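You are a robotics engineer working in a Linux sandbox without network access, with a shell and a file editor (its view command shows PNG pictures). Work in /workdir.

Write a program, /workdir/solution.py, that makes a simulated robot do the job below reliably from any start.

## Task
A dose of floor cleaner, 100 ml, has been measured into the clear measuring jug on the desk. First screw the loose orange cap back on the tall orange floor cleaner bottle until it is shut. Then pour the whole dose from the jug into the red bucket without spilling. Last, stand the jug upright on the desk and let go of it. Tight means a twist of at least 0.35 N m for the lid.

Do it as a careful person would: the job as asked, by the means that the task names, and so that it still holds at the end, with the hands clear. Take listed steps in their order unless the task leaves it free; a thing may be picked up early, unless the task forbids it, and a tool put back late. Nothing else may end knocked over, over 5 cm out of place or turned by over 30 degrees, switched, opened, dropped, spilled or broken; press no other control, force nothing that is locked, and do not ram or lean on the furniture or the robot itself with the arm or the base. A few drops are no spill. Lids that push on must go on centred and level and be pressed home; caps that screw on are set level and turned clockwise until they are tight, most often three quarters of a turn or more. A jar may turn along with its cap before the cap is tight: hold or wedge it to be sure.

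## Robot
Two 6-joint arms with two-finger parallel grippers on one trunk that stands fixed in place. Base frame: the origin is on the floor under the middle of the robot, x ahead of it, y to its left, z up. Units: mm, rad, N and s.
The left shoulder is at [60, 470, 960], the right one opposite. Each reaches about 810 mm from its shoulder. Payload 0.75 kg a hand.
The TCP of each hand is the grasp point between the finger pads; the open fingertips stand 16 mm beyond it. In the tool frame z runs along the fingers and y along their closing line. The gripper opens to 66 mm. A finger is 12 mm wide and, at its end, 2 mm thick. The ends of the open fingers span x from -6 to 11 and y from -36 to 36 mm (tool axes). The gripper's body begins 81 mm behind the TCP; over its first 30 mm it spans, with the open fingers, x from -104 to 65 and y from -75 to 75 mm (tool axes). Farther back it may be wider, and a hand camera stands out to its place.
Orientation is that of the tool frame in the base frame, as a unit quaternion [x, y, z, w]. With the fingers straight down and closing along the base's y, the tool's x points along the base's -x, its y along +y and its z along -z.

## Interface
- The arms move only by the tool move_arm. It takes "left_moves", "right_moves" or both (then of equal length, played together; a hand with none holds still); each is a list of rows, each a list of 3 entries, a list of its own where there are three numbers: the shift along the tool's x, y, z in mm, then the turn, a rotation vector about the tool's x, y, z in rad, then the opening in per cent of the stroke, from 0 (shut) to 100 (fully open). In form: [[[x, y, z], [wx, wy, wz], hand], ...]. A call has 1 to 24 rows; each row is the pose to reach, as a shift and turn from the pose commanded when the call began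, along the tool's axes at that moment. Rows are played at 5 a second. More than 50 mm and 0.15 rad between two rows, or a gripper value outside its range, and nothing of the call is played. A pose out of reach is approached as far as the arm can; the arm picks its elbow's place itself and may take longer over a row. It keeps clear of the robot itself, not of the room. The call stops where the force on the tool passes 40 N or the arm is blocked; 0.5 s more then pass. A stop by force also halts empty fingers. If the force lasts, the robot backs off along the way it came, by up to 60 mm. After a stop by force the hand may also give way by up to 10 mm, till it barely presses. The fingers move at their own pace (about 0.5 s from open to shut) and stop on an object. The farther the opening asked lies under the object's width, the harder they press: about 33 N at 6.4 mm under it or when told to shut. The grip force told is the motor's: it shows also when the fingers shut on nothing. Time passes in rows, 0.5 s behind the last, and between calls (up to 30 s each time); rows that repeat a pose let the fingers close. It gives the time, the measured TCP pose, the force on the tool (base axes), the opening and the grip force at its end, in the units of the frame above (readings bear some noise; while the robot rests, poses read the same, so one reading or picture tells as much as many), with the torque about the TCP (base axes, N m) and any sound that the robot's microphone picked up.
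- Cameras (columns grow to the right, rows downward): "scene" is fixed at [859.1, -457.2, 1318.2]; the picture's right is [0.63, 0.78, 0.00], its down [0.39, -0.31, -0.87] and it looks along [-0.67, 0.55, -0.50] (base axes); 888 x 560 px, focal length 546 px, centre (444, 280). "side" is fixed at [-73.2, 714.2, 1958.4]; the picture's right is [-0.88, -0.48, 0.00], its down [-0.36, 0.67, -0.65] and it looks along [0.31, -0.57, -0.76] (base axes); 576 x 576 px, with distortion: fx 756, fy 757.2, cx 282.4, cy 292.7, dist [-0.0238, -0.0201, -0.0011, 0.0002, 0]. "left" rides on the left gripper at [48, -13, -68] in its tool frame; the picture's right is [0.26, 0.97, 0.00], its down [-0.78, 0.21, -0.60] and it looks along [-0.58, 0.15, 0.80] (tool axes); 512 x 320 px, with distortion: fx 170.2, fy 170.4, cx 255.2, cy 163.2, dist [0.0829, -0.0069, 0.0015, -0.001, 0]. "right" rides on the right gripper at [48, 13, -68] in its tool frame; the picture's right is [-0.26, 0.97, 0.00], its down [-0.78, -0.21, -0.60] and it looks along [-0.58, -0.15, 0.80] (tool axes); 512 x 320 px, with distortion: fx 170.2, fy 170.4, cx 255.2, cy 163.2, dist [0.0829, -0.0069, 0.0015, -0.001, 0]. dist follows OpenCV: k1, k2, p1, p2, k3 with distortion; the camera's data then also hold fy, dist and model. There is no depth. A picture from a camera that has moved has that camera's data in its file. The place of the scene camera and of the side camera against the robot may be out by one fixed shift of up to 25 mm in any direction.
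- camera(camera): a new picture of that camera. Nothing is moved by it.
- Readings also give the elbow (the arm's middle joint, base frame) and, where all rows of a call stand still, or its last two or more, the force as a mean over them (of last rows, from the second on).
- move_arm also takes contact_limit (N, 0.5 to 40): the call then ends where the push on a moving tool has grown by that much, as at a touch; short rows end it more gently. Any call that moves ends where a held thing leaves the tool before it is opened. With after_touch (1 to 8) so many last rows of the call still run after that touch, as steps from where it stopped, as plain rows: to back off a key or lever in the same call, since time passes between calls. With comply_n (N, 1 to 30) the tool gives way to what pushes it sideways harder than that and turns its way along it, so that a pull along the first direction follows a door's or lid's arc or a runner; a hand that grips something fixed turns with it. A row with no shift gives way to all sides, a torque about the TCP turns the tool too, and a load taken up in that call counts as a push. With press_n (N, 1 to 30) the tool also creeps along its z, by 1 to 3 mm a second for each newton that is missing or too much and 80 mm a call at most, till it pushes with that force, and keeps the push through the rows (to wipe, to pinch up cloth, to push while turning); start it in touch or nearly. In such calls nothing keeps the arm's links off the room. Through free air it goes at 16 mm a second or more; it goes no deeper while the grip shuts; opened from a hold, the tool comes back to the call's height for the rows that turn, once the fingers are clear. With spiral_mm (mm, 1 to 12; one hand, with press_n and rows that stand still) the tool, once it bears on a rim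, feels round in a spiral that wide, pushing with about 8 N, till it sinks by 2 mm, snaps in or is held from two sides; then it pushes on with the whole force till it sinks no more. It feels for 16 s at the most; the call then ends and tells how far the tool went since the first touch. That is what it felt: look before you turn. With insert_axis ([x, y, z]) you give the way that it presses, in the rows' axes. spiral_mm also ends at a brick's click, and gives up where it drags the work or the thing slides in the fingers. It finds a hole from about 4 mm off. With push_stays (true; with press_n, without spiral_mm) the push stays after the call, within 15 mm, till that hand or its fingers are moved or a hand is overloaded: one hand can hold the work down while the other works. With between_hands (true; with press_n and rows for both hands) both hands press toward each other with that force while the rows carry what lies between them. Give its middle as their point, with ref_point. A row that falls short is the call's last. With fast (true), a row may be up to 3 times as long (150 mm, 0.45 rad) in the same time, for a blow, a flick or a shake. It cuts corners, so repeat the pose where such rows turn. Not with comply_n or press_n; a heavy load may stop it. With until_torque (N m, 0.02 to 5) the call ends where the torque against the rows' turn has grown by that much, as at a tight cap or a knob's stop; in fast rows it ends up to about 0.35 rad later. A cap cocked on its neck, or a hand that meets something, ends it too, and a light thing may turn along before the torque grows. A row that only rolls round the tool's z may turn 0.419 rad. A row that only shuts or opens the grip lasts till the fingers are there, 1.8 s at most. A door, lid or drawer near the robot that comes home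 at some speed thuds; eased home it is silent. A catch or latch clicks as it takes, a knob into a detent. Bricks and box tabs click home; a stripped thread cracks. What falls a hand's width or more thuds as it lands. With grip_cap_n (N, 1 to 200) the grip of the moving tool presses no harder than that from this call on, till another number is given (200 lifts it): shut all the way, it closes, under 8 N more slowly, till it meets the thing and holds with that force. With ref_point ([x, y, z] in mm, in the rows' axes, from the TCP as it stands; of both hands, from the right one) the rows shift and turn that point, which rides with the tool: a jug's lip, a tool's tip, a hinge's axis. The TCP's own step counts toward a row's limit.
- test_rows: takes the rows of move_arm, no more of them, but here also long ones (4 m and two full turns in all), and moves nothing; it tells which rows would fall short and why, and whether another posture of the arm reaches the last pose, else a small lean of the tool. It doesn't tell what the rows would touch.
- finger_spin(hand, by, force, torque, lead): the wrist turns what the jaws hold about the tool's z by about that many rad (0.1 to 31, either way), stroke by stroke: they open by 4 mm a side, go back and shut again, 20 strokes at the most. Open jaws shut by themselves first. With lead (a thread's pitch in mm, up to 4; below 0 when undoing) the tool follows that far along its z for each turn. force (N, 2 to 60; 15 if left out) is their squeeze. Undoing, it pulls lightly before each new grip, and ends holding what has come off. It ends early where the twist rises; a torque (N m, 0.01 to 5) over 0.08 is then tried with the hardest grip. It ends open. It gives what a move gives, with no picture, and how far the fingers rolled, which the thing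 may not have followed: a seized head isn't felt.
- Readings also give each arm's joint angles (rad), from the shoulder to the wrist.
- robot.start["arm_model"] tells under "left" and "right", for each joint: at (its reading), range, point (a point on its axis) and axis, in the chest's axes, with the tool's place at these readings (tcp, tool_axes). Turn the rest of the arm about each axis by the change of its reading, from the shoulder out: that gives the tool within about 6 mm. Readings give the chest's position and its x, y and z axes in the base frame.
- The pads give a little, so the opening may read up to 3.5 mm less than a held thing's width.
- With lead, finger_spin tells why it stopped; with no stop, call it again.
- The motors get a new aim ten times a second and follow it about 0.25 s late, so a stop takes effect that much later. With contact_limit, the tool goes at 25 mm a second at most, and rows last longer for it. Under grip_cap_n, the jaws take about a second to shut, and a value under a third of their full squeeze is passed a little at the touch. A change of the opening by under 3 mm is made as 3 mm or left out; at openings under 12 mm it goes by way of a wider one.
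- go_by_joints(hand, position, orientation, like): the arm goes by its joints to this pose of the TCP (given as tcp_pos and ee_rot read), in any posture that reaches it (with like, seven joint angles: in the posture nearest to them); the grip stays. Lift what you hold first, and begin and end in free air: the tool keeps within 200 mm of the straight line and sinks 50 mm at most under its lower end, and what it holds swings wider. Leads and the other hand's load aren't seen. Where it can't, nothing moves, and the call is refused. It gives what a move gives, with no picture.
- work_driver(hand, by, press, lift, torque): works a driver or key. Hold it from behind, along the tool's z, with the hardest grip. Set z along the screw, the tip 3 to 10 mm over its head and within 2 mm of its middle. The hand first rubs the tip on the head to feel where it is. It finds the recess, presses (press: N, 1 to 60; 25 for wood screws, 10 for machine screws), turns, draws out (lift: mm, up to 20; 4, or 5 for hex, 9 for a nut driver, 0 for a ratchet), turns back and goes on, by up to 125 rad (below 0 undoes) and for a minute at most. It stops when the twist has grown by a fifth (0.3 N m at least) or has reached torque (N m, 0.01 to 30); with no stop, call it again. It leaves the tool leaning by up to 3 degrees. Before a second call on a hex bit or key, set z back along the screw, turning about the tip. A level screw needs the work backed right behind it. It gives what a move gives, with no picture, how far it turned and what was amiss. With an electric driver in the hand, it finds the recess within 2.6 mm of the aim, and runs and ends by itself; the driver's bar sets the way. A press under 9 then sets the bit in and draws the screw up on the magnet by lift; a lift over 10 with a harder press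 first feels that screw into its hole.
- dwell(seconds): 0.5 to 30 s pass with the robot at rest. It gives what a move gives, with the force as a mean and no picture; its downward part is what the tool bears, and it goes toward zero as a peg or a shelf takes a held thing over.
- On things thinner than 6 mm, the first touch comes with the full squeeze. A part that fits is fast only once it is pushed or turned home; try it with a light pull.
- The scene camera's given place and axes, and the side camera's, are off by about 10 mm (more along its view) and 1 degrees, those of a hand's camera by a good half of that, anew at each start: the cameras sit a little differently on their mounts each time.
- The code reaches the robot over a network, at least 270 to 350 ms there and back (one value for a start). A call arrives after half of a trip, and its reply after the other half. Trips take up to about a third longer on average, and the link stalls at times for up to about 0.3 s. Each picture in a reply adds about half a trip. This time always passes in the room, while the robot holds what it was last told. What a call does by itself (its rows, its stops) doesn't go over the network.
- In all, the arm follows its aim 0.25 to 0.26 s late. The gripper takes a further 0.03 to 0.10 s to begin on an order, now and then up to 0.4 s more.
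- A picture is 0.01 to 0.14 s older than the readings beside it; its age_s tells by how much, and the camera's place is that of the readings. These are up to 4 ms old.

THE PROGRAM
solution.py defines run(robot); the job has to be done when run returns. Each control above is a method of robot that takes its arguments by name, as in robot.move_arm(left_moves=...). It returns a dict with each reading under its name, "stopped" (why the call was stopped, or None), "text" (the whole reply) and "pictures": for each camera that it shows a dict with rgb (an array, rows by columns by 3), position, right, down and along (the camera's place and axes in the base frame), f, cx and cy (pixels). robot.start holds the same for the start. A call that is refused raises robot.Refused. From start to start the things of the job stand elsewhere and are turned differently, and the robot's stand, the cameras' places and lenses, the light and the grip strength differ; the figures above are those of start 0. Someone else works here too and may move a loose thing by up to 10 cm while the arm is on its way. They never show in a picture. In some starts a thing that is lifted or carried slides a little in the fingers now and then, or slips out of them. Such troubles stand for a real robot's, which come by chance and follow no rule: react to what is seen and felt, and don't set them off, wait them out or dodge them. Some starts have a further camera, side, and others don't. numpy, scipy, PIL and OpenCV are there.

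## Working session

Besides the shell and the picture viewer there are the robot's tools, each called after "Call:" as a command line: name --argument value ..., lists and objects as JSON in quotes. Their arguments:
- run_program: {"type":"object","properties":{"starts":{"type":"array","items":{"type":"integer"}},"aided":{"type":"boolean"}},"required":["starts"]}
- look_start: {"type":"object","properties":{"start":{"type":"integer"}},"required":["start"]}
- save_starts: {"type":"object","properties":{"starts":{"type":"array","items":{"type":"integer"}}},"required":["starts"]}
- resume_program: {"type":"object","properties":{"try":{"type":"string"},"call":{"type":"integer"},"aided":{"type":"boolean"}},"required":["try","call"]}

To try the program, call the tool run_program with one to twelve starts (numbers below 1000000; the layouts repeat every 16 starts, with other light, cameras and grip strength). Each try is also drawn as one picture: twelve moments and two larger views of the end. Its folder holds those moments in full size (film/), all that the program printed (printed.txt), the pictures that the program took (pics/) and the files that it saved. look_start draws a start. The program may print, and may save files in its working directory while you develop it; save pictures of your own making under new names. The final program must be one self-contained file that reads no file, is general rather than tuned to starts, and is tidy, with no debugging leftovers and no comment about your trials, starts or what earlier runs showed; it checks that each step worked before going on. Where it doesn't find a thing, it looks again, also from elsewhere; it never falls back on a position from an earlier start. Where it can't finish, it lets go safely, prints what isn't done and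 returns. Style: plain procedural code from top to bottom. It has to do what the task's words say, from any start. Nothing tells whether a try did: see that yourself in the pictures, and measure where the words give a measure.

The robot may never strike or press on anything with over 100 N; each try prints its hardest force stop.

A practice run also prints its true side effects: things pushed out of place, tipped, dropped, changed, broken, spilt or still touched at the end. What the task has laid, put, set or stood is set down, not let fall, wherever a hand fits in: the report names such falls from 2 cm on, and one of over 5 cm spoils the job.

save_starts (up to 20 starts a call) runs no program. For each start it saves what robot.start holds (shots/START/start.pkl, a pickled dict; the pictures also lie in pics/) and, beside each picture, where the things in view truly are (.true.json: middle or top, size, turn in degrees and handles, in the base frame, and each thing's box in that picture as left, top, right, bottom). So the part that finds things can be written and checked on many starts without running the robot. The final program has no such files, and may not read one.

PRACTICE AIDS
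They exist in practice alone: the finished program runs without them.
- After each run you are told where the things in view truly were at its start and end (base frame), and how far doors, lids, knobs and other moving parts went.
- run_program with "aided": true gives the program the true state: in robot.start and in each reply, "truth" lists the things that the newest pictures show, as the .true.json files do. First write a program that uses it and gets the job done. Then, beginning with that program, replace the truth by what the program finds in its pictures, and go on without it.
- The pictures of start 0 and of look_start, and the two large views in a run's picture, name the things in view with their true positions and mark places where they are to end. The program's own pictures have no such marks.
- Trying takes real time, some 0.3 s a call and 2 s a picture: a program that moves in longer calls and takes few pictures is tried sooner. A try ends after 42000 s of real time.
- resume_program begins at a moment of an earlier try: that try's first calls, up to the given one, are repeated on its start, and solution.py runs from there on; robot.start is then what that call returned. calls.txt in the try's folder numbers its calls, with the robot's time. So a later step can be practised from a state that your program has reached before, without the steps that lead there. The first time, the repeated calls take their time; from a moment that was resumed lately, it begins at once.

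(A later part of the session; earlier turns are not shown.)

```bash
cd /workdir; cat src/d_kin.py src/e_plan.py
```

```text
# ---------------------------------------------------------------- the arms' geometry

SIDE = {'right': 1, 'left': -1}
UPPER_ARM, FOREARM, HAND, CRANK = 305.9, 300.0, 199.7, 0.196
LOWEST = np.array([-3.054, -1.815, CRANK, -3.054, 0.15, -3.054])
HIGHEST = np.array([3.054, 1.221, 3.106, 3.054, 2.199, 3.054])
BENT = np.array([0, 0, 0.3, 0, 0, 0])  # a straighter elbow cannot be steered finely


def shoulder(hand):
    return np.array([60.0, -470.0 * SIDE[hand], 960.0])


def links(hand, q):
    """Elbow, wrist and tool axes for one or many sets of six joint angles."""
    q0, q1, q2, q3, q4, q5 = (q * [SIDE[hand], 1, 1, SIDE[hand], 1, SIDE[hand]]).T
    elbow = shoulder(hand) + UPPER_ARM * (rot_z(q0) @ rot_y(q1 + CRANK))[..., 2]
    forearm = rot_z(q0) @ rot_y(q1 + q2)
    return elbow, elbow + FOREARM * forearm[..., 2], forearm @ rot_z(q3) @ rot_y(q4) @ rot_z(q5)


def forward(hand, q):
    _, wrist, R = links(hand, q)
    return wrist + HAND * R[..., 2], R


def inverse(hand, poses):
    """Joint angles for a row of poses, with the elbow up and the wrist bent down. Too far gives an overstretched elbow."""
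    p, R = np.array([pose[0] for pose in poses], float), np.array([pose[1] for pose in poses])
    d = p - HAND * R[..., 2] - shoulder(hand)
    cosine = ((d ** 2).sum(1) - UPPER_ARM ** 2 - FOREARM ** 2) / (2 * UPPER_ARM * FOREARM)
    bend = np.where(cosine < 1, np.arccos(np.clip(cosine, -1, 1)), 1 - cosine)
    q0 = heading(d)
    q1 = np.arctan2(np.hypot(d[:, 0], d[:, 1]), d[:, 2]) - CRANK
    q1 -= np.arctan2(FOREARM * np.sin(bend), UPPER_ARM + FOREARM * np.cos(bend))
    M = (rot_z(q0) @ rot_y(q1 + bend + CRANK)).transpose(0, 2, 1) @ R
    q3, q4, q5 = heading(M[:, :, 2]), np.arccos(np.clip(M[:, 2, 2], -1, 1)), heading(M[:, 2] * [-1, 1, 1])
    return np.column_stack([SIDE[hand] * q0, q1, bend + CRANK, SIDE[hand] * q3, q4, SIDE[hand] * q5])


def hand_down(yaw, lean=0.0):
    """Tool axes with the fingers down and leaning toward the heading yaw; the camera is on the other side."""
    return rot_z(yaw) @ rot_y(np.pi - lean)


def line(poses, step=20.0, turn=0.1):
    """Poses at short steps along straight lines through the given ones."""
    out = [poses[0]]
    for (p0, R0), (p1, R1) in zip(poses, poses[1:]):
        w = rot_vector(R0.T @ R1)
        n = int(np.ceil(max(np.linalg.norm(p1 - p0) / step, np.linalg.norm(w) / turn, 1)))
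        shares = np.arange(1, n + 1)[:, None] / n
        out += zip(p0 + (p1 - p0) * shares, R0 @ rot(w * shares))
    return out


def joint_line(postures, turn=0.1):
    """Joint angles at short steps along straight lines through the given ones."""
    out = [postures[0]]
    for a, b in zip(postures, postures[1:]):
        n = int(np.linalg.norm((b - a) * [1.6, 1.6, 1.4, 1, 1, 1]) / turn) + 1
        out += list(np.linspace(a, b, n + 1)[1:])
    return np.array(out)


def hand_balls(width):
    """Balls (x, y, z, radius in tool axes) that cover the gripper; the first FINGER_BALLS are its fingers."""
    h = width / 2
    fingers = [(4, h + 2, 8, 6), (3, h + 6, -10, 13), (12, h + 12, -32, 15), (-8, h + 12, -32, 15)]
    body = [(14, h + 15, -57, 18), (-14, h + 15, -57, 18), (0, 57, -90, 23), (0, 22, -92, 26), (52, 10, -80, 18)]
    pairs = [(x, s * y, z, r) for x, y, z, r in fingers + body for s in (-1, 1)]
    return np.array(pairs + [(-88, 0, -118, 31), (-48, 0, -125, 23), (0, 0, -125, 38), (0, 0, -165, 36)], float)


FINGER_BALLS = 8


def place_balls(hand, path, balls):
    """Centres (pose, ball, xyz) and radii of the tool's balls and of the forearm along a joint path."""
    elbow, wrist, R = links(hand, np.atleast_2d(path))
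    on_tool = wrist[:, None] + (balls[:, :3] + HAND * UP) @ R.transpose(0, 2, 1)
    on_forearm = wrist[:, None] + (elbow - wrist)[:, None] * np.linspace(0, 1, 8)[:, None]
    return np.concatenate([on_tool, on_forearm], 1), np.r_[balls[:, 3], np.full(8, 38.0)]


def joint_room(path):
    """How far a joint path keeps from the joints' ends and the wrist from the shoulder's axis; negative if it jumps."""
    ends = np.minimum(path - LOWEST - BENT, HIGHEST - path)
    outward = np.sin(path[:, 1] + CRANK) + np.sin(path[:, 1] + path[:, 2])
    return min(ends.min(), outward.min() - 0.25, 0.8 - np.abs(np.diff(path, axis=0)).max(initial=0))


def within_reach(hand, pose, bias=0.0, margin=0.0):
    """The pose, with the tool tipped outward as little as it takes for the arm to get there."""
    p, R = pose
    axis = np.cross(R[:, 2], toward(heading(p - shoulder(hand))))
    for angle in np.arange(0, 0.5, 0.01):
        if joint_room(inverse(hand, [(p, rot(angle * axis) @ R)]) - bias) > margin:
            return p, rot(angle * axis) @ R
    raise Failed('a pose is out of reach')


# ---------------------------------------------------------------- planning

PLATFORM_FRONT, PLATFORM_TOP, BACKGROUND_TOP = 180.0, 833.0, 960.0
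POSTS = dict(bucket=[(0, (0, 205, 225, BUCKET_HEIGHT), (99, 118, 142, 138))],
             bottle=[(0, (165, 212, 255), (31, 21, 20)), (-19, (165, 200), (31, 12)), (19, (165, 200), (31, 12))],
             jug=[(0, (0, JUG_HEIGHT), (49, 61)), (58, (0, JUG_HEIGHT), (0, 14)), (-70, (135,), (12,)), (-90, (133,), (12,))],
             cap=[(0, (CAP_HEIGHT,), (20,))])
POSTS['shut'] = POSTS['bottle']
OPEN, JUG_OPENING, STROKE, TWIST = 66.0, 34.0, 2.4, 0.55
# Each stage of the pour: the jug's tilt and heading in degrees, and how far its lip is short of and above the bucket's middle.
POUR = ((35, 65, 115, 68), (55, 85, 60, 82), (70, 100, 35, 60), (90, 105, 20, 34), (106, 105, 20, 34))
# Stages of hooking the cap over the neck: how far its low edge is from the middle of the neck's top and above it, and its tilt.
HOOK = ABOVE, TOUCHING, HOOKED, DRAWN, LEVEL = (28, 8, 0.44), (28, -9.5, 0.44), (28, -5.5, 0.44), (9, -5.5, 0.44), (9, -9, 0.0)
CAP_BORE, MOUTH_VIEWS = 17.0, ((15, 0, 110), (28, 0, 68))
CAP_GRIP, NECK_GRIP, SHOULDER_GRIP, JUG_GRIP, ASKEW = 21.0, 236.0, 199.0, 108.0, 0.5
HOVER = dict(cap=18.0, bottle=18.0, jug=38.0)  # the heights from which things are felt down on to the desk
LEANS = (0.0, 0.2, -0.2, 0.4, -0.4)
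STEPS_BACK = ((0, 0), (0, -25), (-30, -20), (-60, 0), (-50, 50))
JUG_BALLS = np.array([[*p, 12.0] for r, z in ((37, 12), (43, 72), (49, 133)) for p in ring(r, z, n=10)]
                     + [[60, 0, 135, 12], [-90, 0, 45, 14]])


def corner_gap(beside, above):
    return np.where((beside > 0) & (above > 0), np.hypot(beside, above), np.maximum(beside, above))


def gaps(points, things):
    """The distance of the points from each obstacle. Whatever stands behind the things counts as a wall."""
    x, z = points[..., 0], points[..., 2] - DESK
    back = max((spot[0] + (150 if name == 'bucket' else 110) for name, spot in things.items()), default=500.0)
    found = dict(desk=z, platform=corner_gap(x - PLATFORM_FRONT, z + DESK - PLATFORM_TOP),
                 background=corner_gap(back - x, z + DESK - BACKGROUND_TOP))
    for name, spot in things.items():
        for along, heights, radii in POSTS[name]:
            beside = np.linalg.norm(points[..., :2] - spot[:2] - along * toward(np.nan_to_num(spot[2]))[:2], axis=-1)
            gap = corner_gap(beside - np.interp(z, heights, radii), z - heights[-1])
            found[name] = np.minimum(gap, found.get(name, np.inf))
    return found


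def clearance(hand, path, balls, things, other=None, fingers_at=(), skip=(), leaving=False):
    """The least gap along a joint path, to the things and to the balls of the other arm.

    The fingers may touch what is named in fingers_at, and go right into the jug. A path that is leaving a tight place is
    only asked not to come closer than it starts. Joints near their ends count as a small gap."""
    centres, radii = place_balls(hand, path, balls)
    touching = {name: FINGER_BALLS + 4 * (name == 'jug') for name in fingers_at}
    found = [(gap - radii)[:, touching.get(name, 0):] for name, gap in gaps(centres, things).items() if name not in skip]
    if other is not None:
        apart = cdist(centres.reshape(-1, 3), other[0].reshape(-1, 3)).reshape(-1, len(radii), len(other[0]), len(other[1]))
        found.append(apart.min(2) - radii[:, None] - other[1])
    return min(400 * joint_room(np.atleast_2d(path)), *(gap.min() + leaving * max(0, 15 - gap[0].min()) for gap in found))


def find_route(hand, start, goal, balls, things, other):
    """A joint path from start to goal, with the shoulder raised on the way as far as needed, and its clearance."""
    enough = min(37, clearance(hand, start, balls, things, other, leaving=True), clearance(hand, goal, balls, things, other)) - 2
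    best = -np.inf, None
    for first, last in ((0, 0), (0, 0.25), (0.25, 0), (0.25, 0.25), (0, 0.5), (0.5, 0), (0.5, 0.5), (0.8, 0.8)):
        path = joint_line([start, start - [0, first, 0, 0, 0, 0], goal - [0, last, 0, 0, 0, 0], goal])
        best = max(best, (clearance(hand, path, balls, things, other, leaving=True), path), key=itemgetter(0))
        if best[0] >= enough:
            break
    return best


def straight(hand, *poses):
    """The joint path along straight lines through the poses."""
    return inverse(hand, line(poses, 30, 0.15))


def without(things, name):
    return {other: spot for other, spot in things.items() if other != name}


def backed(pose, distance):
    return pose[0] - distance * pose[1][:, 2], pose[1]


def merit(option):
    """The worth of an option (clearance, cost, plan). A clearance counts up to 30 mm."""
    return min(option[0], 30) - option[1] - 100 * (option[0] < 5)


def best_of(options):
    return max(options, key=merit, default=(-np.inf, 0, None))


def shifted(pose, spot, shift, lift=0.0):
    """The pose of a hand after it has lifted the thing at spot and moved it by shift = (x, y, turn)."""
    turn = rot_z(shift[2])
    return at_height(spot + shift, lift) + turn @ (pose[0] - at_height(spot, 0)), turn @ pose[1]


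def plan_pinch(things, name, height, shift=np.zeros(3), leans=LEANS):
    """How the right hand takes a thing from above at this height and shifts it."""
    p, options = at_height(things[name], DESK + height), []
    outward = heading(p - shoulder('right'))
    for lean, turn in product(leans, np.arange(-11, 12) * np.pi / 12):
        R = hand_down(outward + turn, lean)
        there = shifted((p, R), things[name], shift)
        path = straight('right', backed((p, R), 70), (p, R), *[there, backed(there, 70)] * int(shift.any()))
        gap = clearance('right', path, hand_balls(OPEN), things, fingers_at=(name, 'desk'))
        options.append((gap, 40 * abs(lean) + abs(turn), R))
    return best_of(options)


def cap_pose(load, R, ahead, neck, out, up, tilt):
    """The hand's pose that has the cap's edge so far ahead of and above the neck's top, and the cap tilted down that way."""
    tip = rot(tilt * np.cross(UP, ahead))
    return neck + out * ahead + up * UP - tip @ (CAP_BORE * ahead + R @ load['p']), tip @ R


def cap_lookout(neck, R, mouth):
    """The hand's pose that has the bottle's mouth at this place in the tool's axes."""
    return neck + (MOUTH - NECK_TOP) * UP - R @ mouth, R


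def plan_seat(things, load):
    """The hand's axes with the cap level, and the way to tilt the cap.

    That way is along the closing line, where the cap cannot tip in the fingers, and square to the arm."""
    neck, options = at_height(things['bottle'], DESK + NECK_TOP), []
    across, level = np.cross(UP, toward(heading(neck - shoulder('right')))), load['R'].T
    for half, skew, sense in product((0, np.pi), (0, 0.2, -0.2, 0.4, -0.4), (1, -1)):
        R = rot_z(heading(across) - heading(level[:, 1]) + half + skew) @ level
        poses = [cap_pose(load, R, sense * across, neck, *way) for way in HOOK]
        path = straight('right', *(cap_lookout(neck, poses[0][1], mouth) for mouth in MOUTH_VIEWS), *poses)
        gap = clearance('right', path, hand_balls(48)[FINGER_BALLS:], things, skip=('bottle',))
        options.append((gap, 25 * abs(skew) + np.ptp(path, axis=0).max() + 20 * max(0, 0.9 - path[:, 2].min()), (R, sense * across)))
    return best_of(options)


def plan_cap(things):
    """How the right hand takes the cap so that it can also put it on."""
    options = []
    for lean in LEANS:
        gap, cost, R = plan_pinch(things, 'cap', CAP_GRIP, leans=[lean])
        seat_gap, seat_cost, _ = plan_seat(things, dict(p=-CAP_GRIP * R[2], R=R.T)) if gap > 0 else (gap, 0, None)
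        options.append((min(gap, seat_gap), cost + seat_cost, R))
    return best_of(options)


def spare_reach(spot):
    """How much farther the right arm could stretch when it holds the cap on a bottle at this spot."""
    return UPPER_ARM + FOREARM - np.linalg.norm(at_height(spot, DESK + CAP_SEAT + CAP_GRIP + HAND) - shoulder('right'))


def twist_path(spot, middle):
    """The right arm's joint path for a clockwise stroke on the cap, with its last joint passing through middle."""
    p = at_height(spot, DESK + CAP_SEAT + CAP_GRIP)
    q = straight('right', within_reach('right', (p, hand_down(heading(p - shoulder('right')))), margin=0.07))[0]
    return np.array([np.r_[q[:5], middle + roll] for roll in np.linspace(-STROKE / 2, STROKE / 2, 9)])


def hold_pose(spot, hold):
    return at_height(spot, DESK + SHOULDER_GRIP), hand_down(hold['azimuth'], np.pi / 2 - hold['dip']) @ rot_z(hold['roll'])


def plan_hold(things, name='bottle'):
    """How the left hand holds the bottle by its shoulder while the right hand turns the cap.

    The fingers must close across the oval's thin way, or they ride up; the open bottle can still be turned to suit them."""
    spot, options = things[name], []
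    if spare_reach(spot) < -14:
        return best_of([])
    strokes = {middle: twist_path(spot, middle) for middle in (-1.57, -0.8, 0.0, 0.8, 1.57)}
    for azimuth, dip, roll in product(np.radians(np.arange(-100, 41, 10)), (0.0, 0.07, 0.14), (0.0, np.pi)):
        hold = dict(azimuth=azimuth, dip=dip, roll=roll, askew=wrap(2 * (azimuth - spot[2])) / 2)
        path = straight('left', backed(hold_pose(spot, hold), 70), hold_pose(spot, hold))
        gap = clearance('left', path, hand_balls(OPEN), things, fingers_at=(name,))
        for middle in strokes if gap > 0 else ():
            between = clearance('right', strokes[middle], hand_balls(48)[FINGER_BALLS:], things,
                                place_balls('left', path[-1], hand_balls(48)), skip=(name,))
            cost = 10 * dip + 25 * min(abs(hold['askew']), ASKEW if name == 'bottle' else np.inf) ** 2 + abs(middle)
            options.append((min(gap, between), cost, dict(hold, middle=middle)))
    return best_of(options)


def room_after(things, shift):
    """The room that is left for the rest of the job once the bottle is shifted, and the shift with the turn that this takes."""
    moved = dict(things, bottle=things['bottle'] + shift)
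    room, _, hold = plan_hold(moved)
    if room > 0 and (shift.any() or abs(hold['askew']) > ASKEW):
        shift = at_height(shift, hold['askew'])
        moved = dict(things, bottle=things['bottle'] + shift)
        swept = [standing(BOTTLE_RINGS[k][::4], things['bottle'] + share * shift) for k in (1, 3) for share in (0.3, 0.6, 1)]
        room = min(room, *(gap.min() - 4 for name, gap in gaps(np.vstack(swept), things).items() if name not in ('desk', 'bottle')))
    for plan in (plan_cap, plan_jug):
        room = min(room, plan(moved)[0]) if room > 0 else room
    return min(room, spare_reach(moved['bottle']) - 2), shift


def plan_bottle_shift(things):
    """The shortest shift of the bottle that leaves room to pick up the cap, to screw it on with both hands and to take the jug."""
    options, spot = [], things['bottle']
    for length, enough in ((0, 8), (15, 14), (30, 12), (45, 6), (65, 4), (85, 4)):
        for angle in np.linspace(0, 2 * np.pi, min(length // 2 + 1, 24), endpoint=False):
            shift = length * toward(angle)
            if spare_reach(spot + shift) > 2 and (spot + shift)[0] >= min(spot[0], things['cap'][0] + 30):
                room, shift = room_after(things, shift)
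                options.append((room, length / 5, shift))
        if best_of(options)[0] > enough:
            break
    return best_of(options)


def jug_grips():
    """Ways to pinch the jug's wall; on its narrow handle it would swing. Each is the hand's pose in the jug's frame,
    with the heading there of the side to pour over, which is opposite the hand."""
    grips = []
    for pours, side, lean in product(np.radians([46, -46, 68, -68, 90, -90, 112, -112, 132, -132]), (1, -1), (0, 0.2, -0.2, 0.36, -0.36)):
        R = rot_z(pours) @ rot_y(-0.085) @ hand_down(side * np.pi / 2, lean)
        grips.append(dict(p=at_height(-55.5 * toward(pours), JUG_GRIP) - 5 * R[:, 0], R=R, pours=pours, cost=2 * abs(pours) + 20 * abs(lean)))
    return grips


def with_jug(grip):
    """Balls that cover the hand and the jug in it."""
    return np.vstack([hand_balls(2), np.column_stack([(JUG_BALLS[:, :3] - grip['p']) @ grip['R'], JUG_BALLS[:, 3]])])


def jug_poses(grip, stations):
    """Hand poses that take the jug through stations (x, y, z of its foot, heading of its pouring side, tilt)."""
    stations = np.array(stations, float)
    way = np.vstack([stations[:1]] + [np.linspace(a, b, int(np.linalg.norm((b - a) * [1, 1, 1, 250, 300]) / 30) + 2)[1:]
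                                      for a, b in zip(stations, stations[1:])])
    R = rot_z(way[:, 3]) @ rot_y(way[:, 4]) @ rot_z(-grip['pours'])
    return list(zip(way[:, :3] + R @ grip['p'], R @ grip['R']))


def stands_at(spot, grip, height=0.0):
    return [spot[0], spot[1], DESK + height, wrap(spot[2] + grip['pours']), 0.0]


def pour_stations(bucket, grip, outward, swing):
    """The jug tips sideways to the arm's outward heading, and its lip comes in low over the bucket's rim."""
    stations = []
    for tilt, aside, short, above in POUR:
        tilt, azimuth = np.radians(tilt), outward + swing * np.radians(aside)
        lip = at_height(bucket, DESK + BUCKET_HEIGHT + above + 8 * abs(grip['pours'])) - short * toward(azimuth) - 25 * toward(outward)
        stations.append([*(lip - rot_z(azimuth) @ rot_y(tilt) @ [60, 0, JUG_HEIGHT]), azimuth, tilt])
    return stations


def take_pose(spot, grip):
    return jug_poses(grip, [stands_at(spot, grip)])[0]


def plan_pour(things, grip):
    """The stations from the jug's spot to the bucket, and those of the pour."""
    lifted, balls, options = np.array(stands_at(things['jug'], grip, HOVER['jug'])), with_jug(grip), []
    outward = heading(at_height(things['bucket'], 0) - shoulder('left'))
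    for swing, laps in product((1.0, 1.15, -1.0), (-1, 0, 1)):
        pour = pour_stations(things['bucket'], grip, outward + 2 * np.pi * laps, swing)
        turn, pour_poses = pour[0][3] - lifted[3], jug_poses(grip, pour)
        for back, rise, share in product(STEPS_BACK, (140, 200, 260), (0.0, 0.7)) if abs(turn) < 4.2 else ():
            carry = [lifted, lifted + [*back, 72, 0, 0], lifted + [*back, rise, share * turn, 0.3 * share],
                     np.add(pour[0], [0, 0, max(0, rise - 210), 0, 0]), pour[0]]
            path = inverse('left', jug_poses(grip, carry) + pour_poses)
            if joint_room(path) > 0.03:
                cost = abs(turn) + np.hypot(*back) / 25 + share + 30 * max(0, 0.25 - joint_room(path))
                options.append((clearance('left', path, balls, without(things, 'jug'), leaving=True), cost, (carry, pour)))
    return best_of(options)


def jug_takes(things):
    """The grips that the left hand has room to take, best first."""
    options = []
    for grip in jug_grips():
        path = straight('left', backed(take_pose(things['jug'], grip), 110), take_pose(things['jug'], grip))
        options.append((clearance('left', path, hand_balls(JUG_OPENING), things, fingers_at=('jug',)), grip['cost'], grip))
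    return sorted((option for option in options if option[0] > 0), key=merit, reverse=True)


def plan_jug(things):
    """The grip on the jug that the left hand can take and pour with, once the cap is on the bottle."""
    things, options = without(things, 'cap'), []
    for gap, cost, grip in jug_takes(things):
        if merit((gap, cost)) > merit(best_of(options)):
            options.append((min(gap, plan_pour(things, grip)[0]), cost, grip))
    return best_of(options)


def plan_jug_shift(things):
    """A grip with a shift that takes the jug away from the bottle and the cap, but no nearer to the desk's edge."""
    spot, options = things['jug'], []
    for (gap, cost, grip), x, y in product(jug_takes(things)[:12], (0, 20, 40), range(-120, 121, 20)):
        shift, take = np.array([x, y, 0.0]), take_pose(spot, grip)
        there = shifted(take, spot, shift)
        way = straight('left', *(shifted(take, spot, share * shift, HOVER['jug']) for share in (0, 1)), there, backed(there, 75))
        gap = min(gap, clearance('left', way, with_jug(grip), without(things, 'jug'), skip=('desk',), leaving=True) - 4)
        apart = min(np.linalg.norm((spot + shift - things[name])[:2]) for name in ('bottle', 'cap'))
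        options.append((min(gap, 12), cost / 4 - apart / 4, dict(grip, shift=shift)))
    for option in sorted(options, key=merit, reverse=True)[:30]:
        if plan_jug(dict(things, jug=spot + option[2]['shift']))[0] > 6:
            return option
    return best_of([])
```

```bash
cd /workdir; cat src/f_move.py src/g_look.py
```

```text
# ---------------------------------------------------------------- moving an arm

BIAS_DOUBT = variances(0.022, 0.01, 0.012, 0.035, 0.03, 0.028)


def make_arms(robot):
    """The right and the left arm. They share what is known of the things."""
    things, memory, arms = {}, dict(turned=0.0, blue=0.0, slipped=None, moved=[]), []
    for hand in SIDE:
        arm = dict(robot=robot, hand=hand, things=things, memory=memory, grip=100.0, load=None, bias=np.zeros(6), doubt=BIAS_DOUBT,
                   mount=np.zeros(6), backdrops=[robot.start['pictures'][hand]['rgb']] if hand in robot.start['pictures'] else [],
                   lag_up=np.array([3, 0, 5, 2, 4, 4]) / 1000, lag_down=np.array([-5, -36, -17, -2, -6, -6]) / 1000)
        read(arm, robot.start)
        arm['aim'] = arm['q']
        arms.append(arm)
    arms[0]['other'], arms[1]['other'] = arms[1], arms[0]
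    return arms


def read(arm, reply):
    """Take over the arm's readings. Each joint truly stands a bias from its reading, which the hand's camera finds out."""
    hand = arm['hand']
    q = np.delete(np.array(reply[hand + '_joint angles'], float), 2)
    arm['reply'], arm['q'], arm['width'] = reply, q + arm['bias'], reply[hand + '_gripper_width']
    p, arm['R'] = forward(hand, arm['q'])
    arm['p'] = p + reply[hand + '_tcp_pos'] - forward(hand, q)[0]


def play(arm, aims, **options):
    """Command a row of joint angles. False if the call was stopped."""
    hand, robot = arm['hand'], arm['robot']
    way = [arm['aim'] - arm['bias']]
    for aim in np.clip(aims - arm['bias'], LOWEST + 0.02, HIGHEST - 0.02):
        (p0, R0), (p1, R1) = forward(hand, way[-1]), forward(hand, aim)
        n = int(max(np.linalg.norm(p1 - p0) / 42, np.linalg.norm(rot_vector(R0.T @ R1)) / 0.135)) + 1
        way += list(np.linspace(way[-1], aim, n + 1)[1:])
    for k in range(1, len(way), 24):
        part, (p0, R0) = way[k:k + 24], forward(hand, way[k - 1])
        rows = [[((p - p0) @ R0).tolist(), rot_vector(R0.T @ R).tolist(), float(arm['grip'])]
                for p, R in zip(*forward(hand, np.array(part)))]
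        reply = robot.move_arm(**{hand + '_moves': rows}, **options)
        read(arm, reply)
        arm['aim'] = part[-1] + arm['bias']
        if reply['stopped']:
            after_stop(arm, reply)
            return False
        if 'out of reach' in reply['text']:
            take_new_aim(arm)
            return False
    return True


def after_stop(arm, reply):
    """After a stop the commanded pose is the measured one, and the joints lag alike both ways."""
    arm['aim'], arm['lag_up'] = arm['q'], (arm['lag_up'] - arm['lag_down']) / 2
    arm['lag_down'] = -arm['lag_up']
    if 'left the tool' in reply['stopped'] and arm['load']:
        lose_load(arm)


def lose_load(arm):
    arm['memory']['slipped'], arm['load'] = arm['load']['name'], None
    raise Failed(f"the {arm['memory']['slipped']} slipped out of the fingers")


def take_new_aim(arm):
    """Command the pose where the hand is, so that the commanded pose is known again."""
    q = arm['q'] - arm['bias'] + (arm['lag_up'] + arm['lag_down']) / 2
    p, R = forward(arm['hand'], q)
    read(arm, arm['robot'].go_by_joints(hand=arm['hand'], position=p.tolist(), like=np.insert(q, 2, 0).tolist(),
                                        orientation=Rotation.from_matrix(R).as_quat().tolist()))
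    arm['aim'] = q + arm['bias']


def follow(arm, path, free=True, **options):
    """Move along a joint path, leading each soft joint by the lag that it has in its direction of motion.

    The lags are learnt again after each move through free air."""
    q, lag, sense, aims = arm['q'], arm['aim'] - arm['q'], np.zeros(6), []
    for goal in path:
        moving = np.abs(goal - q) > 0.0012
        sense = np.where(moving, np.sign(goal - q), sense)
        lag = np.where(sense > 0, arm['lag_up'], np.where(sense < 0, arm['lag_down'], lag))
        q = np.where(moving, goal, q)
        aims.append(q + lag)
    done = play(arm, aims + aims[-1:], **options)
    if arm['load']:
        arm['load']['trail'] += list(path if done else path[:np.linalg.norm(np.array(path) - arm['q'], axis=1).argmin()])
    if done and free:
        seen = np.clip(arm['aim'] - arm['q'], [-0.02, -0.09, -0.06, -0.04, -0.04, -0.03], 0.04)
        arm['lag_up'] = np.where(sense > 0, seen, np.maximum(arm['lag_up'], seen))
        arm['lag_down'] = np.where(sense < 0, seen, np.minimum(arm['lag_down'], seen))
    return done


def glide(arm, pose, step=25.0, exact=False):
    """Move the tool straight to a pose through free air; if exact, correct until it is there."""
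    p, R = within_reach(arm['hand'], pose, arm['bias'])
    path = inverse(arm['hand'], line([(arm['p'], arm['R']), (p, R)], step))
    if np.abs(np.diff(path, axis=0)).max() > 0.8:
        raise Failed('a joint would have to turn right round')
    move(arm, path[1:])
    for allowed in (1.0, 1.3, 1.8, 3.0, 4.0, 4.0) * exact:
        if np.linalg.norm(arm['p'] - p) > allowed:
            move(arm, path[-1:])


def move(arm, path):
    """Follow a joint path through free air. With the elbow nearly straight, friction alone can stop a call; then it goes on."""
    for _ in range(4):
        if follow(arm, path):
            return
        if arm['q'][2] > 1.05:
            break
        path = path[np.linalg.norm(path - arm['q'], axis=1).argmin():]
    raise Failed(f"the {arm['hand']} arm was stopped on its way")


def balls_of(arm):
    return place_balls(arm['hand'], arm['q'], hand_balls(arm['width']))


def travel(arm, pose):
    """Go round the things and the other arm to a pose."""
    goal = inverse(arm['hand'], [within_reach(arm['hand'], pose, arm['bias'])])[0]
    ends = np.clip([arm['q'], goal], LOWEST + BENT + 0.06, HIGHEST - 0.06)
    gap, path = find_route(arm['hand'], *ends, hand_balls(arm['width']), arm['things'], balls_of(arm['other']))
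    if gap < 0:
        raise Failed(f"there is no clear way for the {arm['hand']} arm")
    move(arm, np.vstack([path[1:-1], goal]))


def park(arm):
    p = np.array([250.0, -440.0 * SIDE[arm['hand']], 1170.0])
    if np.linalg.norm(arm['p'] - p) > 20:
        travel(arm, (p, hand_down(0.0)))


def set_grip(arm, width):
    """Set the opening in mm, with 0 to squeeze."""
    arm['grip'] = width / 0.66
    play(arm, [arm['aim']] * 4)


def feel_down(arm, lowest):
    """Sink in short steps until the hand stays behind for longer than friction holds it. False if it gets down to lowest instead."""
    heights = [arm['p'][2]]
    while heights[-1] > lowest:
        here, below = inverse(arm['hand'], [(arm['p'], arm['R']), (arm['p'] - 1.5 * UP, arm['R'])])
        moved = play(arm, [arm['aim'] + below - here])
        heights.append(arm['p'][2])
        if not moved or len(heights) > 6 and heights[-6] - heights[-1] < 1.8:
            return True
    return False
# ---------------------------------------------------------------- looking

LOOSE, CAPPED = ('bucket', 'bottle', 'jug', 'cap'), ('bucket', 'shut', 'jug')
FIXED_DOUBT = variances(0.01, 0.01, 15, 0.015, 0.015, 1e-5)
MOUNT_DOUBT = variances(5, 5, 5, 0.008, 0.008, 0.008)
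BIAS_WANDER = variances(0.003, 0.003, 0.003, 0.006, 0.006, 0.006)
CORNERS = unit(np.array([d for d in product((-1, 0, 1), repeat=3) if any(d)]))


def on_tool(arm, points):
    return arm['p'] + np.asarray(points, float) @ arm['R'].T


def carried(arm, points):
    """Where these points of the thing in the hand are."""
    return on_tool(arm, arm['load']['p'] + points @ arm['load']['R'].T)


def remounted(view, arm, mount):
    """The view with its camera shifted by mount[:3] and turned by mount[3:], in tool axes."""
    return placed(view, np.r_[arm['R'] @ mount[:3], arm['R'] @ mount[3:]])


def fit_mount(arm, view):
    """Where the hand's camera truly sits, from the edges of the open fingers."""
    h, points, ahead = arm['width'] / 2, [], []
    for s in (-1, 1):
        back, middle, front = np.array([[8.9, s * (h + 1.9), 12.4], [8.9, s * (h + 0.15), 12.4], [-0.9, s * (h + 0.15), 12.4]])
        for a, b, n in ((back + [6.6, s * 11.7, -30], back, 24), (middle, front, 12), (front, front + [-9.9, s * 2.4, -30], 24)):
            points.append(np.linspace(0.88 * a + 0.12 * b, 0.12 * a + 0.88 * b, n))
            ahead.append(points[-1] - s * unit(b - a))
    points = on_tool(arm, np.vstack(points))
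    normal = normals(project(view, points), project(view, on_tool(arm, np.vstack(ahead))))
    shifts = np.array(list(product(np.arange(-16, 16.1, 1.33), repeat=3)))
    uv = project(view, points[::2] - (shifts @ arm['R'].T)[:, None])
    step = sample(view['dark'], uv - 3 * normal[::2]) - sample(view['dark'], uv + 3 * normal[::2])
    score, fits = np.clip(step, -0.12, 0.2).mean(1), []

    def misses(mount):
        return ((project(remounted(view, arm, mount), points) - edge) * normal).sum(1)

    for _ in range(6):
        mount = np.r_[shifts[score.argmax()], 0, 0, 0]
        score[np.linalg.norm((shifts - mount[:3]) * [1, 1, 0.6], axis=1) < 4] = -1
        for span in (4, 3, 2, 2):
            edge, weight = find_edges(view, project(remounted(view, arm, mount), points), normal, span, 'dark')
            mount = solve(lambda mount: misses(mount) * weight / 0.3, mount, np.zeros(6), MOUNT_DOUBT)[0]
        fits.append((np.mean((np.abs(misses(mount)) < 0.7) & (weight > 0)) - 0.01 * np.sum(mount ** 2 / np.diag(MOUNT_DOUBT)), mount))
    return max(fits, key=itemgetter(0))[1]


def ball_parts(arm, margin=0.0):
    centres, radii = balls_of(arm)
    return list(centres[0, :, None] + (radii[:, None, None] + margin) * CORNERS)


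def hand_view(arm):
    """A new picture of the hand's camera, with the fingers and the other arm marked as hiding."""
    hand = arm['hand']
    picture = arm['robot'].camera(camera=hand)['pictures'][hand]
    turn = arm['R'] @ forward(hand, arm['q'] - arm['bias'])[1].T
    picture = dict(picture, position=arm['p'] + turn @ np.subtract(picture['position'], arm['reply'][hand + '_tcp_pos']),
                   **{axis: turn @ picture[axis] for axis in ('right', 'down', 'along')})
    if arm['width'] > OPEN - 1 and len(arm['backdrops']) < 8:
        arm['backdrops'].append(picture['rgb'])
        arm['mount'] = fit_mount(arm, make_view(dict(picture, rgb=np.mean(arm['backdrops'], 0))))
    view = remounted(make_view(picture), arm, arm['mount'])
    finger = np.array([[-0.9, 0, 12.4], [8.9, 0, 12.4], [8.9, 2, 12.4], [22, 25, -48], [-21, 5, -48], [28, 5, -48], [-21, 25, -48]])
    parts = [on_tool(arm, (finger + [0, arm['width'] / 2, 0]) * [1, s, 1]) for s in (-1, 1)]
    parts += [part for part in ball_parts(arm['other']) if (part[0] - view['p']) @ view['R'][:, 2] > 60]
    return hidden_by(view, parts)


def note(arm, view, spots, shift=0.0):
    """Note where the things are in this view. The jug's heading goes by all views since the last survey."""
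    if 'jug' in spots:
        arm['memory']['votes'] += handle_votes(view, spots)
    arm['things'].update({name: spot + shift for name, spot in spots.items()})
    if 'jug' in spots:
        arm['things']['jug'][2] = jug_heading(arm['memory']['votes'])[0]


def look(arm, needed=None, wanted=(), adrift=1.0):
    """Look with the hand's camera, and correct the joints' bias and the things' spots by a Kalman step.

    The known things may all be adrift together by so many mm. Gives the names of the things seen."""
    things, (p, R) = arm['things'], forward(arm['hand'], np.vstack([arm['q'], arm['q'] + 1e-4 * np.eye(6)]))
    view = hidden_by(hand_view(arm), [carried(arm, part) for part in SOLIDS[arm['load']['name']]] if arm['load'] else [], 0)
    turns = rot_vector(R[1:] @ R[0].T)
    motion = 1e4 * np.hstack([p[1:] - p[0] + np.cross(turns, view['p'] - p[0]), turns]).T
    doubt, drift = arm['doubt'] + BIAS_WANDER, variances(adrift, adrift, 0.5, 0.001, 0.001, 0.001)
    before = motion @ doubt @ motion.T + drift
    fix, after, spots = find_things(view, {name: things[name] for name in things if name not in wanted}, wanted, before)
    if needed and needed not in spots:
        raise Failed(f'the {needed} is not where it was')
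    note(arm, placed(view, fix), spots)
    shift, gain = at_height(drift @ np.linalg.solve(before, fix), 0), doubt @ motion.T @ np.linalg.inv(before)
    things.update({name: spot - shift for name, spot in things.items()})
    arm.update(bias=arm['bias'] + gain @ fix, aim=arm['aim'] + gain @ fix, doubt=doubt - gain @ (before - after) @ gain.T)
    read(arm, arm['reply'])
    return set(spots)


def fixed_view(arm, camera):
    view = make_view(arm['robot'].camera(camera=camera)['pictures'][camera])
    return hidden_by(view, ball_parts(arm, 8) + ball_parts(arm['other'], 8), 1)


def check_unmoved(arm, names):
    """Make sure, as far as the fixed cameras see, that these things still stand where they did at the last survey."""
    names, shifts = set(names), level_shifts(111, 3)
    near = np.linalg.norm(shifts, axis=1) < 10
    for camera, (fix, spots) in arm['memory']['fixed'].items():
        view = placed(fixed_view(arm, camera), fix) if names & set(spots) else None
        for name in names & set(spots):
            tall = [part for other in spots if name in LOW and other not in LOW for part in solid(other, spots[other])]
            filled, clear = fill(hidden_by(view, tall, 0), name, spots[name], shifts)
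            if clear[near].min() > 0.4:
                names.remove(name)
                if filled.max() > max(1.15 * filled[near].max() + 0.1, 0.4) and arm['memory']['moved'].count(name) < 2:
                    arm['memory']['moved'].append(name)
                    raise Failed(f'the {name} has been moved')


def lookout(arm, target, aside):
    """A high pose from which the hand's camera has the target ahead of its fingers."""
    outward = target[:2] - shoulder(arm['hand'])[:2]
    back = np.clip(np.linalg.norm(outward) - 400, 40, 240)
    return at_height(target[:2] - back * unit(outward), 1120), hand_down(heading(outward) + aside, back / 550)


def survey(right, left, names):
    """Find these things with the fixed cameras. Then look at them from above with each hand, from several places if need be."""
    things, memory = right['things'], right['memory']
    for arm in (left, right):
        park(arm)
        arm['doubt'] = 0.9 * arm['doubt'] + 0.1 * BIAS_DOUBT
    memory.update(votes=np.zeros(len(HEADINGS)), fixed={})
    things.clear()
    for camera in ('side', 'scene'):
        if camera in right['robot'].start['pictures']:
            view = fixed_view(right, camera)
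            fix, _, spots = find_things(view, {}, names, FIXED_DOUBT)
            memory['fixed'] = {camera: (fix, spots), **memory['fixed']}
            apart = [at_height(things[name] - spots[name], 0) for name in spots if name in things]
            note(right, placed(view, fix), spots, np.median(apart, 0) if len(apart) > 1 else 0.0)
    unseen = set(names)
    for attempt, aside in enumerate((0.0, -0.3, 0.5, -0.6, 0.0, 0.0, 0.0)):
        spots = sorted((things[name] for name in unseen or ['jug'] if name in things), key=itemgetter(1))
        travel(right, lookout(right, spots[0] if spots and attempt < 4 else np.array([380.0, 200.0 * (attempt % 3) - 280]), aside))
        wanted = [name for name in unseen if name not in things or attempt > 3]
        unseen -= look(right, wanted=wanted, adrift=20 if unseen == set(names) else 4)
        if attempt and not unseen and jug_heading(memory['votes'])[1] > 6 - 0.8 * attempt:
            return
    raise Failed(f"the {' and the '.join(sorted(unseen)) or 'handle of the jug'} cannot be found")


def take_bearings(left):
    """Bring the left hand over the things, to learn the bias of its joints before it goes in among them."""
    park(left['other'])
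    for aside in (0.5, 0.0):
        travel(left, lookout(left, left['things']['jug'], aside))
        look(left)


def approach(arm, name, pose_at, distances=(110, 45)):
    """Close in along the tool's axis on the pose that pose_at gives for a thing's spot, looking and correcting on the way."""
    things = arm['things']
    travel(arm, backed(pose_at(things[name]), distances[0]))
    check_unmoved(arm, things)
    for distance in (*distances[1:], 12):
        look(arm, name)
        glide(arm, backed(pose_at(things[name]), distance), exact=True)
    glide(arm, pose_at(things[name]), step=4)
```

```bash
cd /workdir; cat src/h_job.py
```

```text
# ---------------------------------------------------------------- taking and putting down

def grasp(arm, name, width):
    """Shut the fingers on a thing of about this width, and note how it sits in them."""
    opening = arm['grip'] * OPEN / 100
    set_grip(arm, 0)
    if abs(arm['width'] - width) > max(0.2 * width, 5):
        raise Failed(f'the fingers missed the {name}')
    p = at_height(arm['things'][name], DESK)
    arm['memory']['slipped'] = None
    arm['load'] = dict(name=name, p=(p - arm['p']) @ arm['R'], R=arm['R'].T, width=arm['width'], opening=opening,
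                       home=(arm['p'], arm['R']), trail=[])


def check_load(arm):
    if arm['width'] < 0.5 * arm['load']['width'] - 2:
        lose_load(arm)


def let_go(arm, opening=OPEN, distance=75):
    arm['load'] = None
    set_grip(arm, opening)
    glide(arm, backed((arm['p'], arm['R']), distance))


def set_down(arm):
    """Stand what the hand holds on the desk by touch, as it may have slid in the fingers, and let go of it."""
    load, (p, R) = arm['load'], arm['load']['home']
    glide(arm, (p + HOVER[load['name']] * UP, R), step=10, exact=True)
    glide(arm, (p + (HOVER[load['name']] - 5) * UP, R), step=2)
    feel_down(arm, p[2] - 12)
    let_go(arm, load['opening'])


def retrace(arm):
    """Bring what the hand holds back the way it came, to just above where it stood."""
    load = arm['load']
    way = [q for q in load['trail'][::-1] if np.linalg.norm(forward(arm['hand'], q)[0] - load['home'][0]) > HOVER[load['name']]]
    done = not way or follow(arm, way)
    load['trail'] = [] if done else way[np.linalg.norm(np.array(way) - arm['q'], axis=1).argmin():][::-1]
    if not done:
        raise Failed(f"the {arm['hand']} arm was stopped on its way back")


def shift_load(arm, shift):
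    """Carry what the hand has just taken a little way over the desk, and stand it there."""
    things, name, home = arm['things'], arm['load']['name'], arm['load']['home']
    glide(arm, (home[0] + HOVER[name] * UP, home[1]), step=4, exact=True)
    glide(arm, shifted(home, things[name], shift, HOVER[name]), step=6)
    check_load(arm)
    arm['load'].update(home=shifted(home, things[name], shift), trail=[])
    things[name] = things[name] + shift
    set_down(arm)


def take_jug(left, plan):
    """Take the jug with the grip that the plan gives for the things, and give that grip."""
    take_bearings(left)
    gap, _, grip = plan(left['things'])
    if gap < 0:
        raise Failed('there is no room to take the jug')
    set_grip(left, JUG_OPENING)
    approach(left, 'jug', lambda spot: take_pose(spot, grip))
    grasp(left, 'jug', 5)
    left['load'].update(p=-grip['p'] @ grip['R'], R=grip['R'].T)
    return grip


# ---------------------------------------------------------------- the cap

def make_room(right, left):
    """Where the things stand too close for the hands, move the jug aside, and shift and turn the bottle a little."""
    things = right['things']
    gap, _, shift = plan_bottle_shift(things)
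    if gap < 4:
        shift_load(left, take_jug(left, plan_jug_shift)['shift'])
        set_grip(left, OPEN)
        survey(right, left, LOOSE)
        gap, _, shift = plan_bottle_shift(things)
    if gap < 2:
        raise Failed('there is no room for both hands at the bottle')
    if shift.any():
        gap, _, R = plan_pinch(things, 'bottle', NECK_GRIP, shift)
        if gap < 4:
            raise Failed('there is no room to shift the bottle')
        approach(right, 'bottle', lambda spot: (at_height(spot, DESK + NECK_GRIP), R), (90, 45))
        grasp(right, 'bottle', 33)
        shift_load(right, shift)
        survey(right, left, LOOSE)


def pick_cap(right):
    things = right['things']
    gap, _, R = plan_cap(things)
    if gap < 2:
        raise Failed('there is no room to pick up the cap')
    approach(right, 'cap', lambda spot: (at_height(spot, DESK + CAP_GRIP), R))
    grasp(right, 'cap', 38)
    right['load']['p'][1] = 0.0
    del things['cap']
    glide(right, backed(right['load']['home'], 90))
    check_load(right)


def find_neck(right, R):
    """Where the neck's top is. The cap in the fingers is measured in the same picture."""
    neck = at_height(right['things']['bottle'], DESK + NECK_TOP)
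    travel(right, cap_lookout(neck, R, MOUTH_VIEWS[0]))
    check_load(right)
    check_unmoved(right, right['things'])
    look(right, 'bottle')
    neck = at_height(right['things']['bottle'], DESK + NECK_TOP)
    glide(right, cap_lookout(neck, R, MOUTH_VIEWS[1]), exact=True)
    view = hand_view(right)
    slip = find_shift(view, carried(right, SOLIDS['cap'][0]), 'warm', 9)
    if slip is None:
        raise Failed('the cap has slid in the fingers')
    right['load']['p'] += slip @ right['R']
    mouth = neck + ring(16.5, MOUTH - NECK_TOP)
    shift = find_shift(hidden_by(view, [carried(right, SOLIDS['cap'][0])], 1), mouth, 'dark', 9)
    if shift is None:
        raise Failed("the bottle's mouth cannot be seen")
    return neck + shift


def hook_cap(right, R, ahead, neck):
    """Bring the cap down over the neck. False if it stays on top.

    The cap fits closely and tips in the fingers if it is pressed on the rim. So it is tilted and hooked over the neck,
    draws the rocking bottle into line and is levelled."""
    def pose(out, up, tilt):
        return cap_pose(right['load'], R, ahead, neck, out, up, tilt)

    glide(right, pose(*np.add(ABOVE, TOUCHING) / 2), step=2)
    if not feel_down(right, pose(*TOUCHING)[0][2] - 12):
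        return False
    neck = neck + (right['p'][2] - pose(*TOUCHING)[0][2]) * UP
    glide(right, pose(*HOOKED), exact=True)
    swing = wrap(heading(pose(*DRAWN)[0] - shoulder('right')) - heading(right['p'] - shoulder('right')))
    follow(right, joint_line([right['q'], right['q'] + [swing, 0, 0, 0, 0, 0]], 0.008)[1:], free=False)
    for way in np.linspace(DRAWN, LEVEL, 7)[1:]:
        glide(right, pose(*way), step=3)
    for out in CAP_BORE + np.array([2, -4, 8]):
        follow(right, straight('right', pose(out, right['p'][2] - pose(out, 0, 0)[0][2], 0)), free=False)
        feel_down(right, pose(out, -25, 0)[0][2])
        check_load(right)
        if right['p'][2] < pose(out, -12, 0)[0][2]:
            return True
    return False


def put_cap_on(right, left):
    things = right['things']
    survey(right, left, LOOSE)
    make_room(right, left)
    pick_cap(right)
    load = right['load']
    gap, _, (R, ahead) = plan_seat(things, load)
    if gap < 0:
        raise Failed('there is no room to put the cap on')
    neck = find_neck(right, cap_pose(load, R, ahead, 0, *ABOVE)[1])
    glide(right, cap_pose(load, R, ahead, neck, *ABOVE), step=10, exact=True)
    way_back = list(load['trail'])
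    if not hook_cap(right, R, ahead, neck):
        glide(right, (right['p'] + 30 * UP, right['R']), step=4)
        load['trail'] = way_back
        raise Failed('the cap does not go over the neck')
    things['shut'] = things.pop('bottle')
    let_go(right)


def hold_bottle(left):
    gap, _, hold = plan_hold(left['things'], 'shut')
    if gap < 0:
        raise Failed('there is no room for both hands at the bottle')
    approach(left, 'shut', lambda spot: hold_pose(spot, hold), (70, 45))
    set_grip(left, 0)
    if left['width'] < 30:
        raise Failed('the fingers missed the bottle')
    return hold


def stroke(right, rest, turn):
    """Take the cap, turn it clockwise, let go and turn the hand back. Gives how far it went and whether the twist stopped it.

    Turning shakes the other joints loose from their friction, so they are first aimed at the posture rest."""
    set_grip(right, 0)
    if abs(right['width'] - 38.5) > 3.5:
        raise Failed('the fingers missed the cap')
    play(right, [np.r_[(rest + (right['lag_up'] + right['lag_down']) / 2)[:5], right['aim'][5]]])
    before, rows = right['q'][5], [[[0, 0, 0.45 * roll], [0, 0, roll], 0] for roll in np.linspace(0, turn, 25)[1:].tolist()]
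    reply = right['robot'].move_arm(right_moves=rows, until_torque=TWIST)
    read(right, reply)
    turned = right['q'][5] - before
    right['memory']['turned'] += turned
    if reply['stopped']:
        after_stop(right, reply)
    else:
        p, R = forward('right', right['aim'])
        right['aim'] = inverse('right', [(p + R @ rows[-1][0], R @ rot(rows[-1][1]))])[0]
    set_grip(right, 56)
    move(right, joint_line([right['q'], np.r_[right['q'][:5], before]], 0.12)[1:])
    return turned, 'torque grew' in (reply['stopped'] or '')


def tighten_cap(right, left):
    """With the bottle held, turn the cap stroke by stroke until a fresh grip on it is stopped by the twist at once."""
    things = right['things']
    survey(right, left, CAPPED)
    take_bearings(left)
    hold = hold_bottle(left)
    R = forward('right', twist_path(things['shut'], hold['middle'])[0])[1]
    approach(right, 'shut', lambda spot: (at_height(spot, DESK + CAP_SEAT + CAP_GRIP), R), (90, 45))
    p = at_height(things['shut'], DESK + CAP_SEAT + CAP_GRIP)
    glide(right, (p, R), exact=True)
    rest, stopped = inverse('right', [(p - 3 * UP, right['R'])])[0], False
    for _ in range(7):
        turned, stopped = stroke(right, rest, STROKE / 2 if stopped else STROKE)
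        if stopped and turned < 0.35:
            break
    else:
        raise Failed('the cap does not get tight')
    if right['memory']['turned'] < 4.2:
        raise Failed('the cap is stuck before it is home')
    go_clear(right)
    go_clear(left)


# ---------------------------------------------------------------- the jug

def check_jug(left):
    """Look at the jug in the hand. Gives how far it has slid down in the fingers and how blue its floor is."""
    check_load(left)
    view, down = hand_view(left), -left['R'] @ left['load']['R'] @ UP
    slide = find_slide(view, carried(left, ring(58, JUG_HEIGHT, n=240)), down)
    uv = project(view, carried(left, np.vstack([ring(radius, 8 - slide, n=radius) for radius in (10, 20, 30, 38)])))
    return slide, np.average(sample(view['blue'], uv), weights=sample(view['clear'], uv) + 1e-6)


def pour_dose(right, left):
    things, memory = left['things'], left['memory']
    survey(right, left, CAPPED)
    grip = take_jug(left, plan_jug)
    gap, _, stations = plan_pour(things, grip)
    if gap < 0:
        raise Failed('there is no room to carry the jug to the bucket')
    carry, pour = stations
    memory['blue'] = max(memory['blue'], check_jug(left)[1])
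    glide(left, jug_poses(grip, carry[:1])[0], step=4)
    for part, step in ((carry[:3], 12), (carry[2:], 16), (pour[:2], 16), (pour[1:], 6)):
        check_unmoved(left, ['bucket'])
        slide = check_jug(left)[0]
        if slide > 26:
            raise Failed('the jug has slid too far in the fingers')
        poses = jug_poses(dict(grip, p=grip['p'] + max(slide, 0) * UP), part)
        move(left, inverse('left', line([(left['p'], left['R']), *poses[1:]], step, step / 280))[1:])
    left['robot'].dwell(seconds=4)
    retrace(left)
    if check_jug(left)[1] > memory['blue'] - 0.08:
        raise Failed('the jug is not empty')


def stand_jug(right, left):
    if left['load']:
        set_down(left)
    if left['memory']['slipped'] == 'jug':
        raise Failed('the jug was not set down')
    park(left)


# ---------------------------------------------------------------- the whole job

def go_clear(arm):
    """Put back what the hand holds, or just open it, and park the arm."""
    for _ in range(3):
        try:
            if arm['load']:
                retrace(arm)
                set_down(arm)
            elif arm['p'][2] < DESK + 340:
                let_go(arm, max(arm['width'], OPEN * (arm['grip'] == 0)))
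            park(arm)
            set_grip(arm, OPEN)
            return
        except (Failed, arm['robot'].Refused) as trouble:
            print(f"The {arm['hand']} arm is not clear yet: {trouble}.")


def run(robot):
    right, left = make_arms(robot)
    steps = [(put_cap_on, 'putting the cap on'), (tighten_cap, 'screwing the cap tight'),
             (pour_dose, 'pouring the dose'), (stand_jug, 'standing the jug on the desk')]
    for k, (step, words) in enumerate(steps):
        for _ in range(5):
            try:
                step(right, left)
                break
            except (Failed, robot.Refused) as trouble:
                print(f'Trouble in {words}: {trouble}.')
                go_clear(right)
                go_clear(left)
        else:
            print('Not done:', '; '.join(words for _, words in steps[k:]))
            return
    print('The cap is tight, the dose is in the bucket and the jug stands on the desk.')
```

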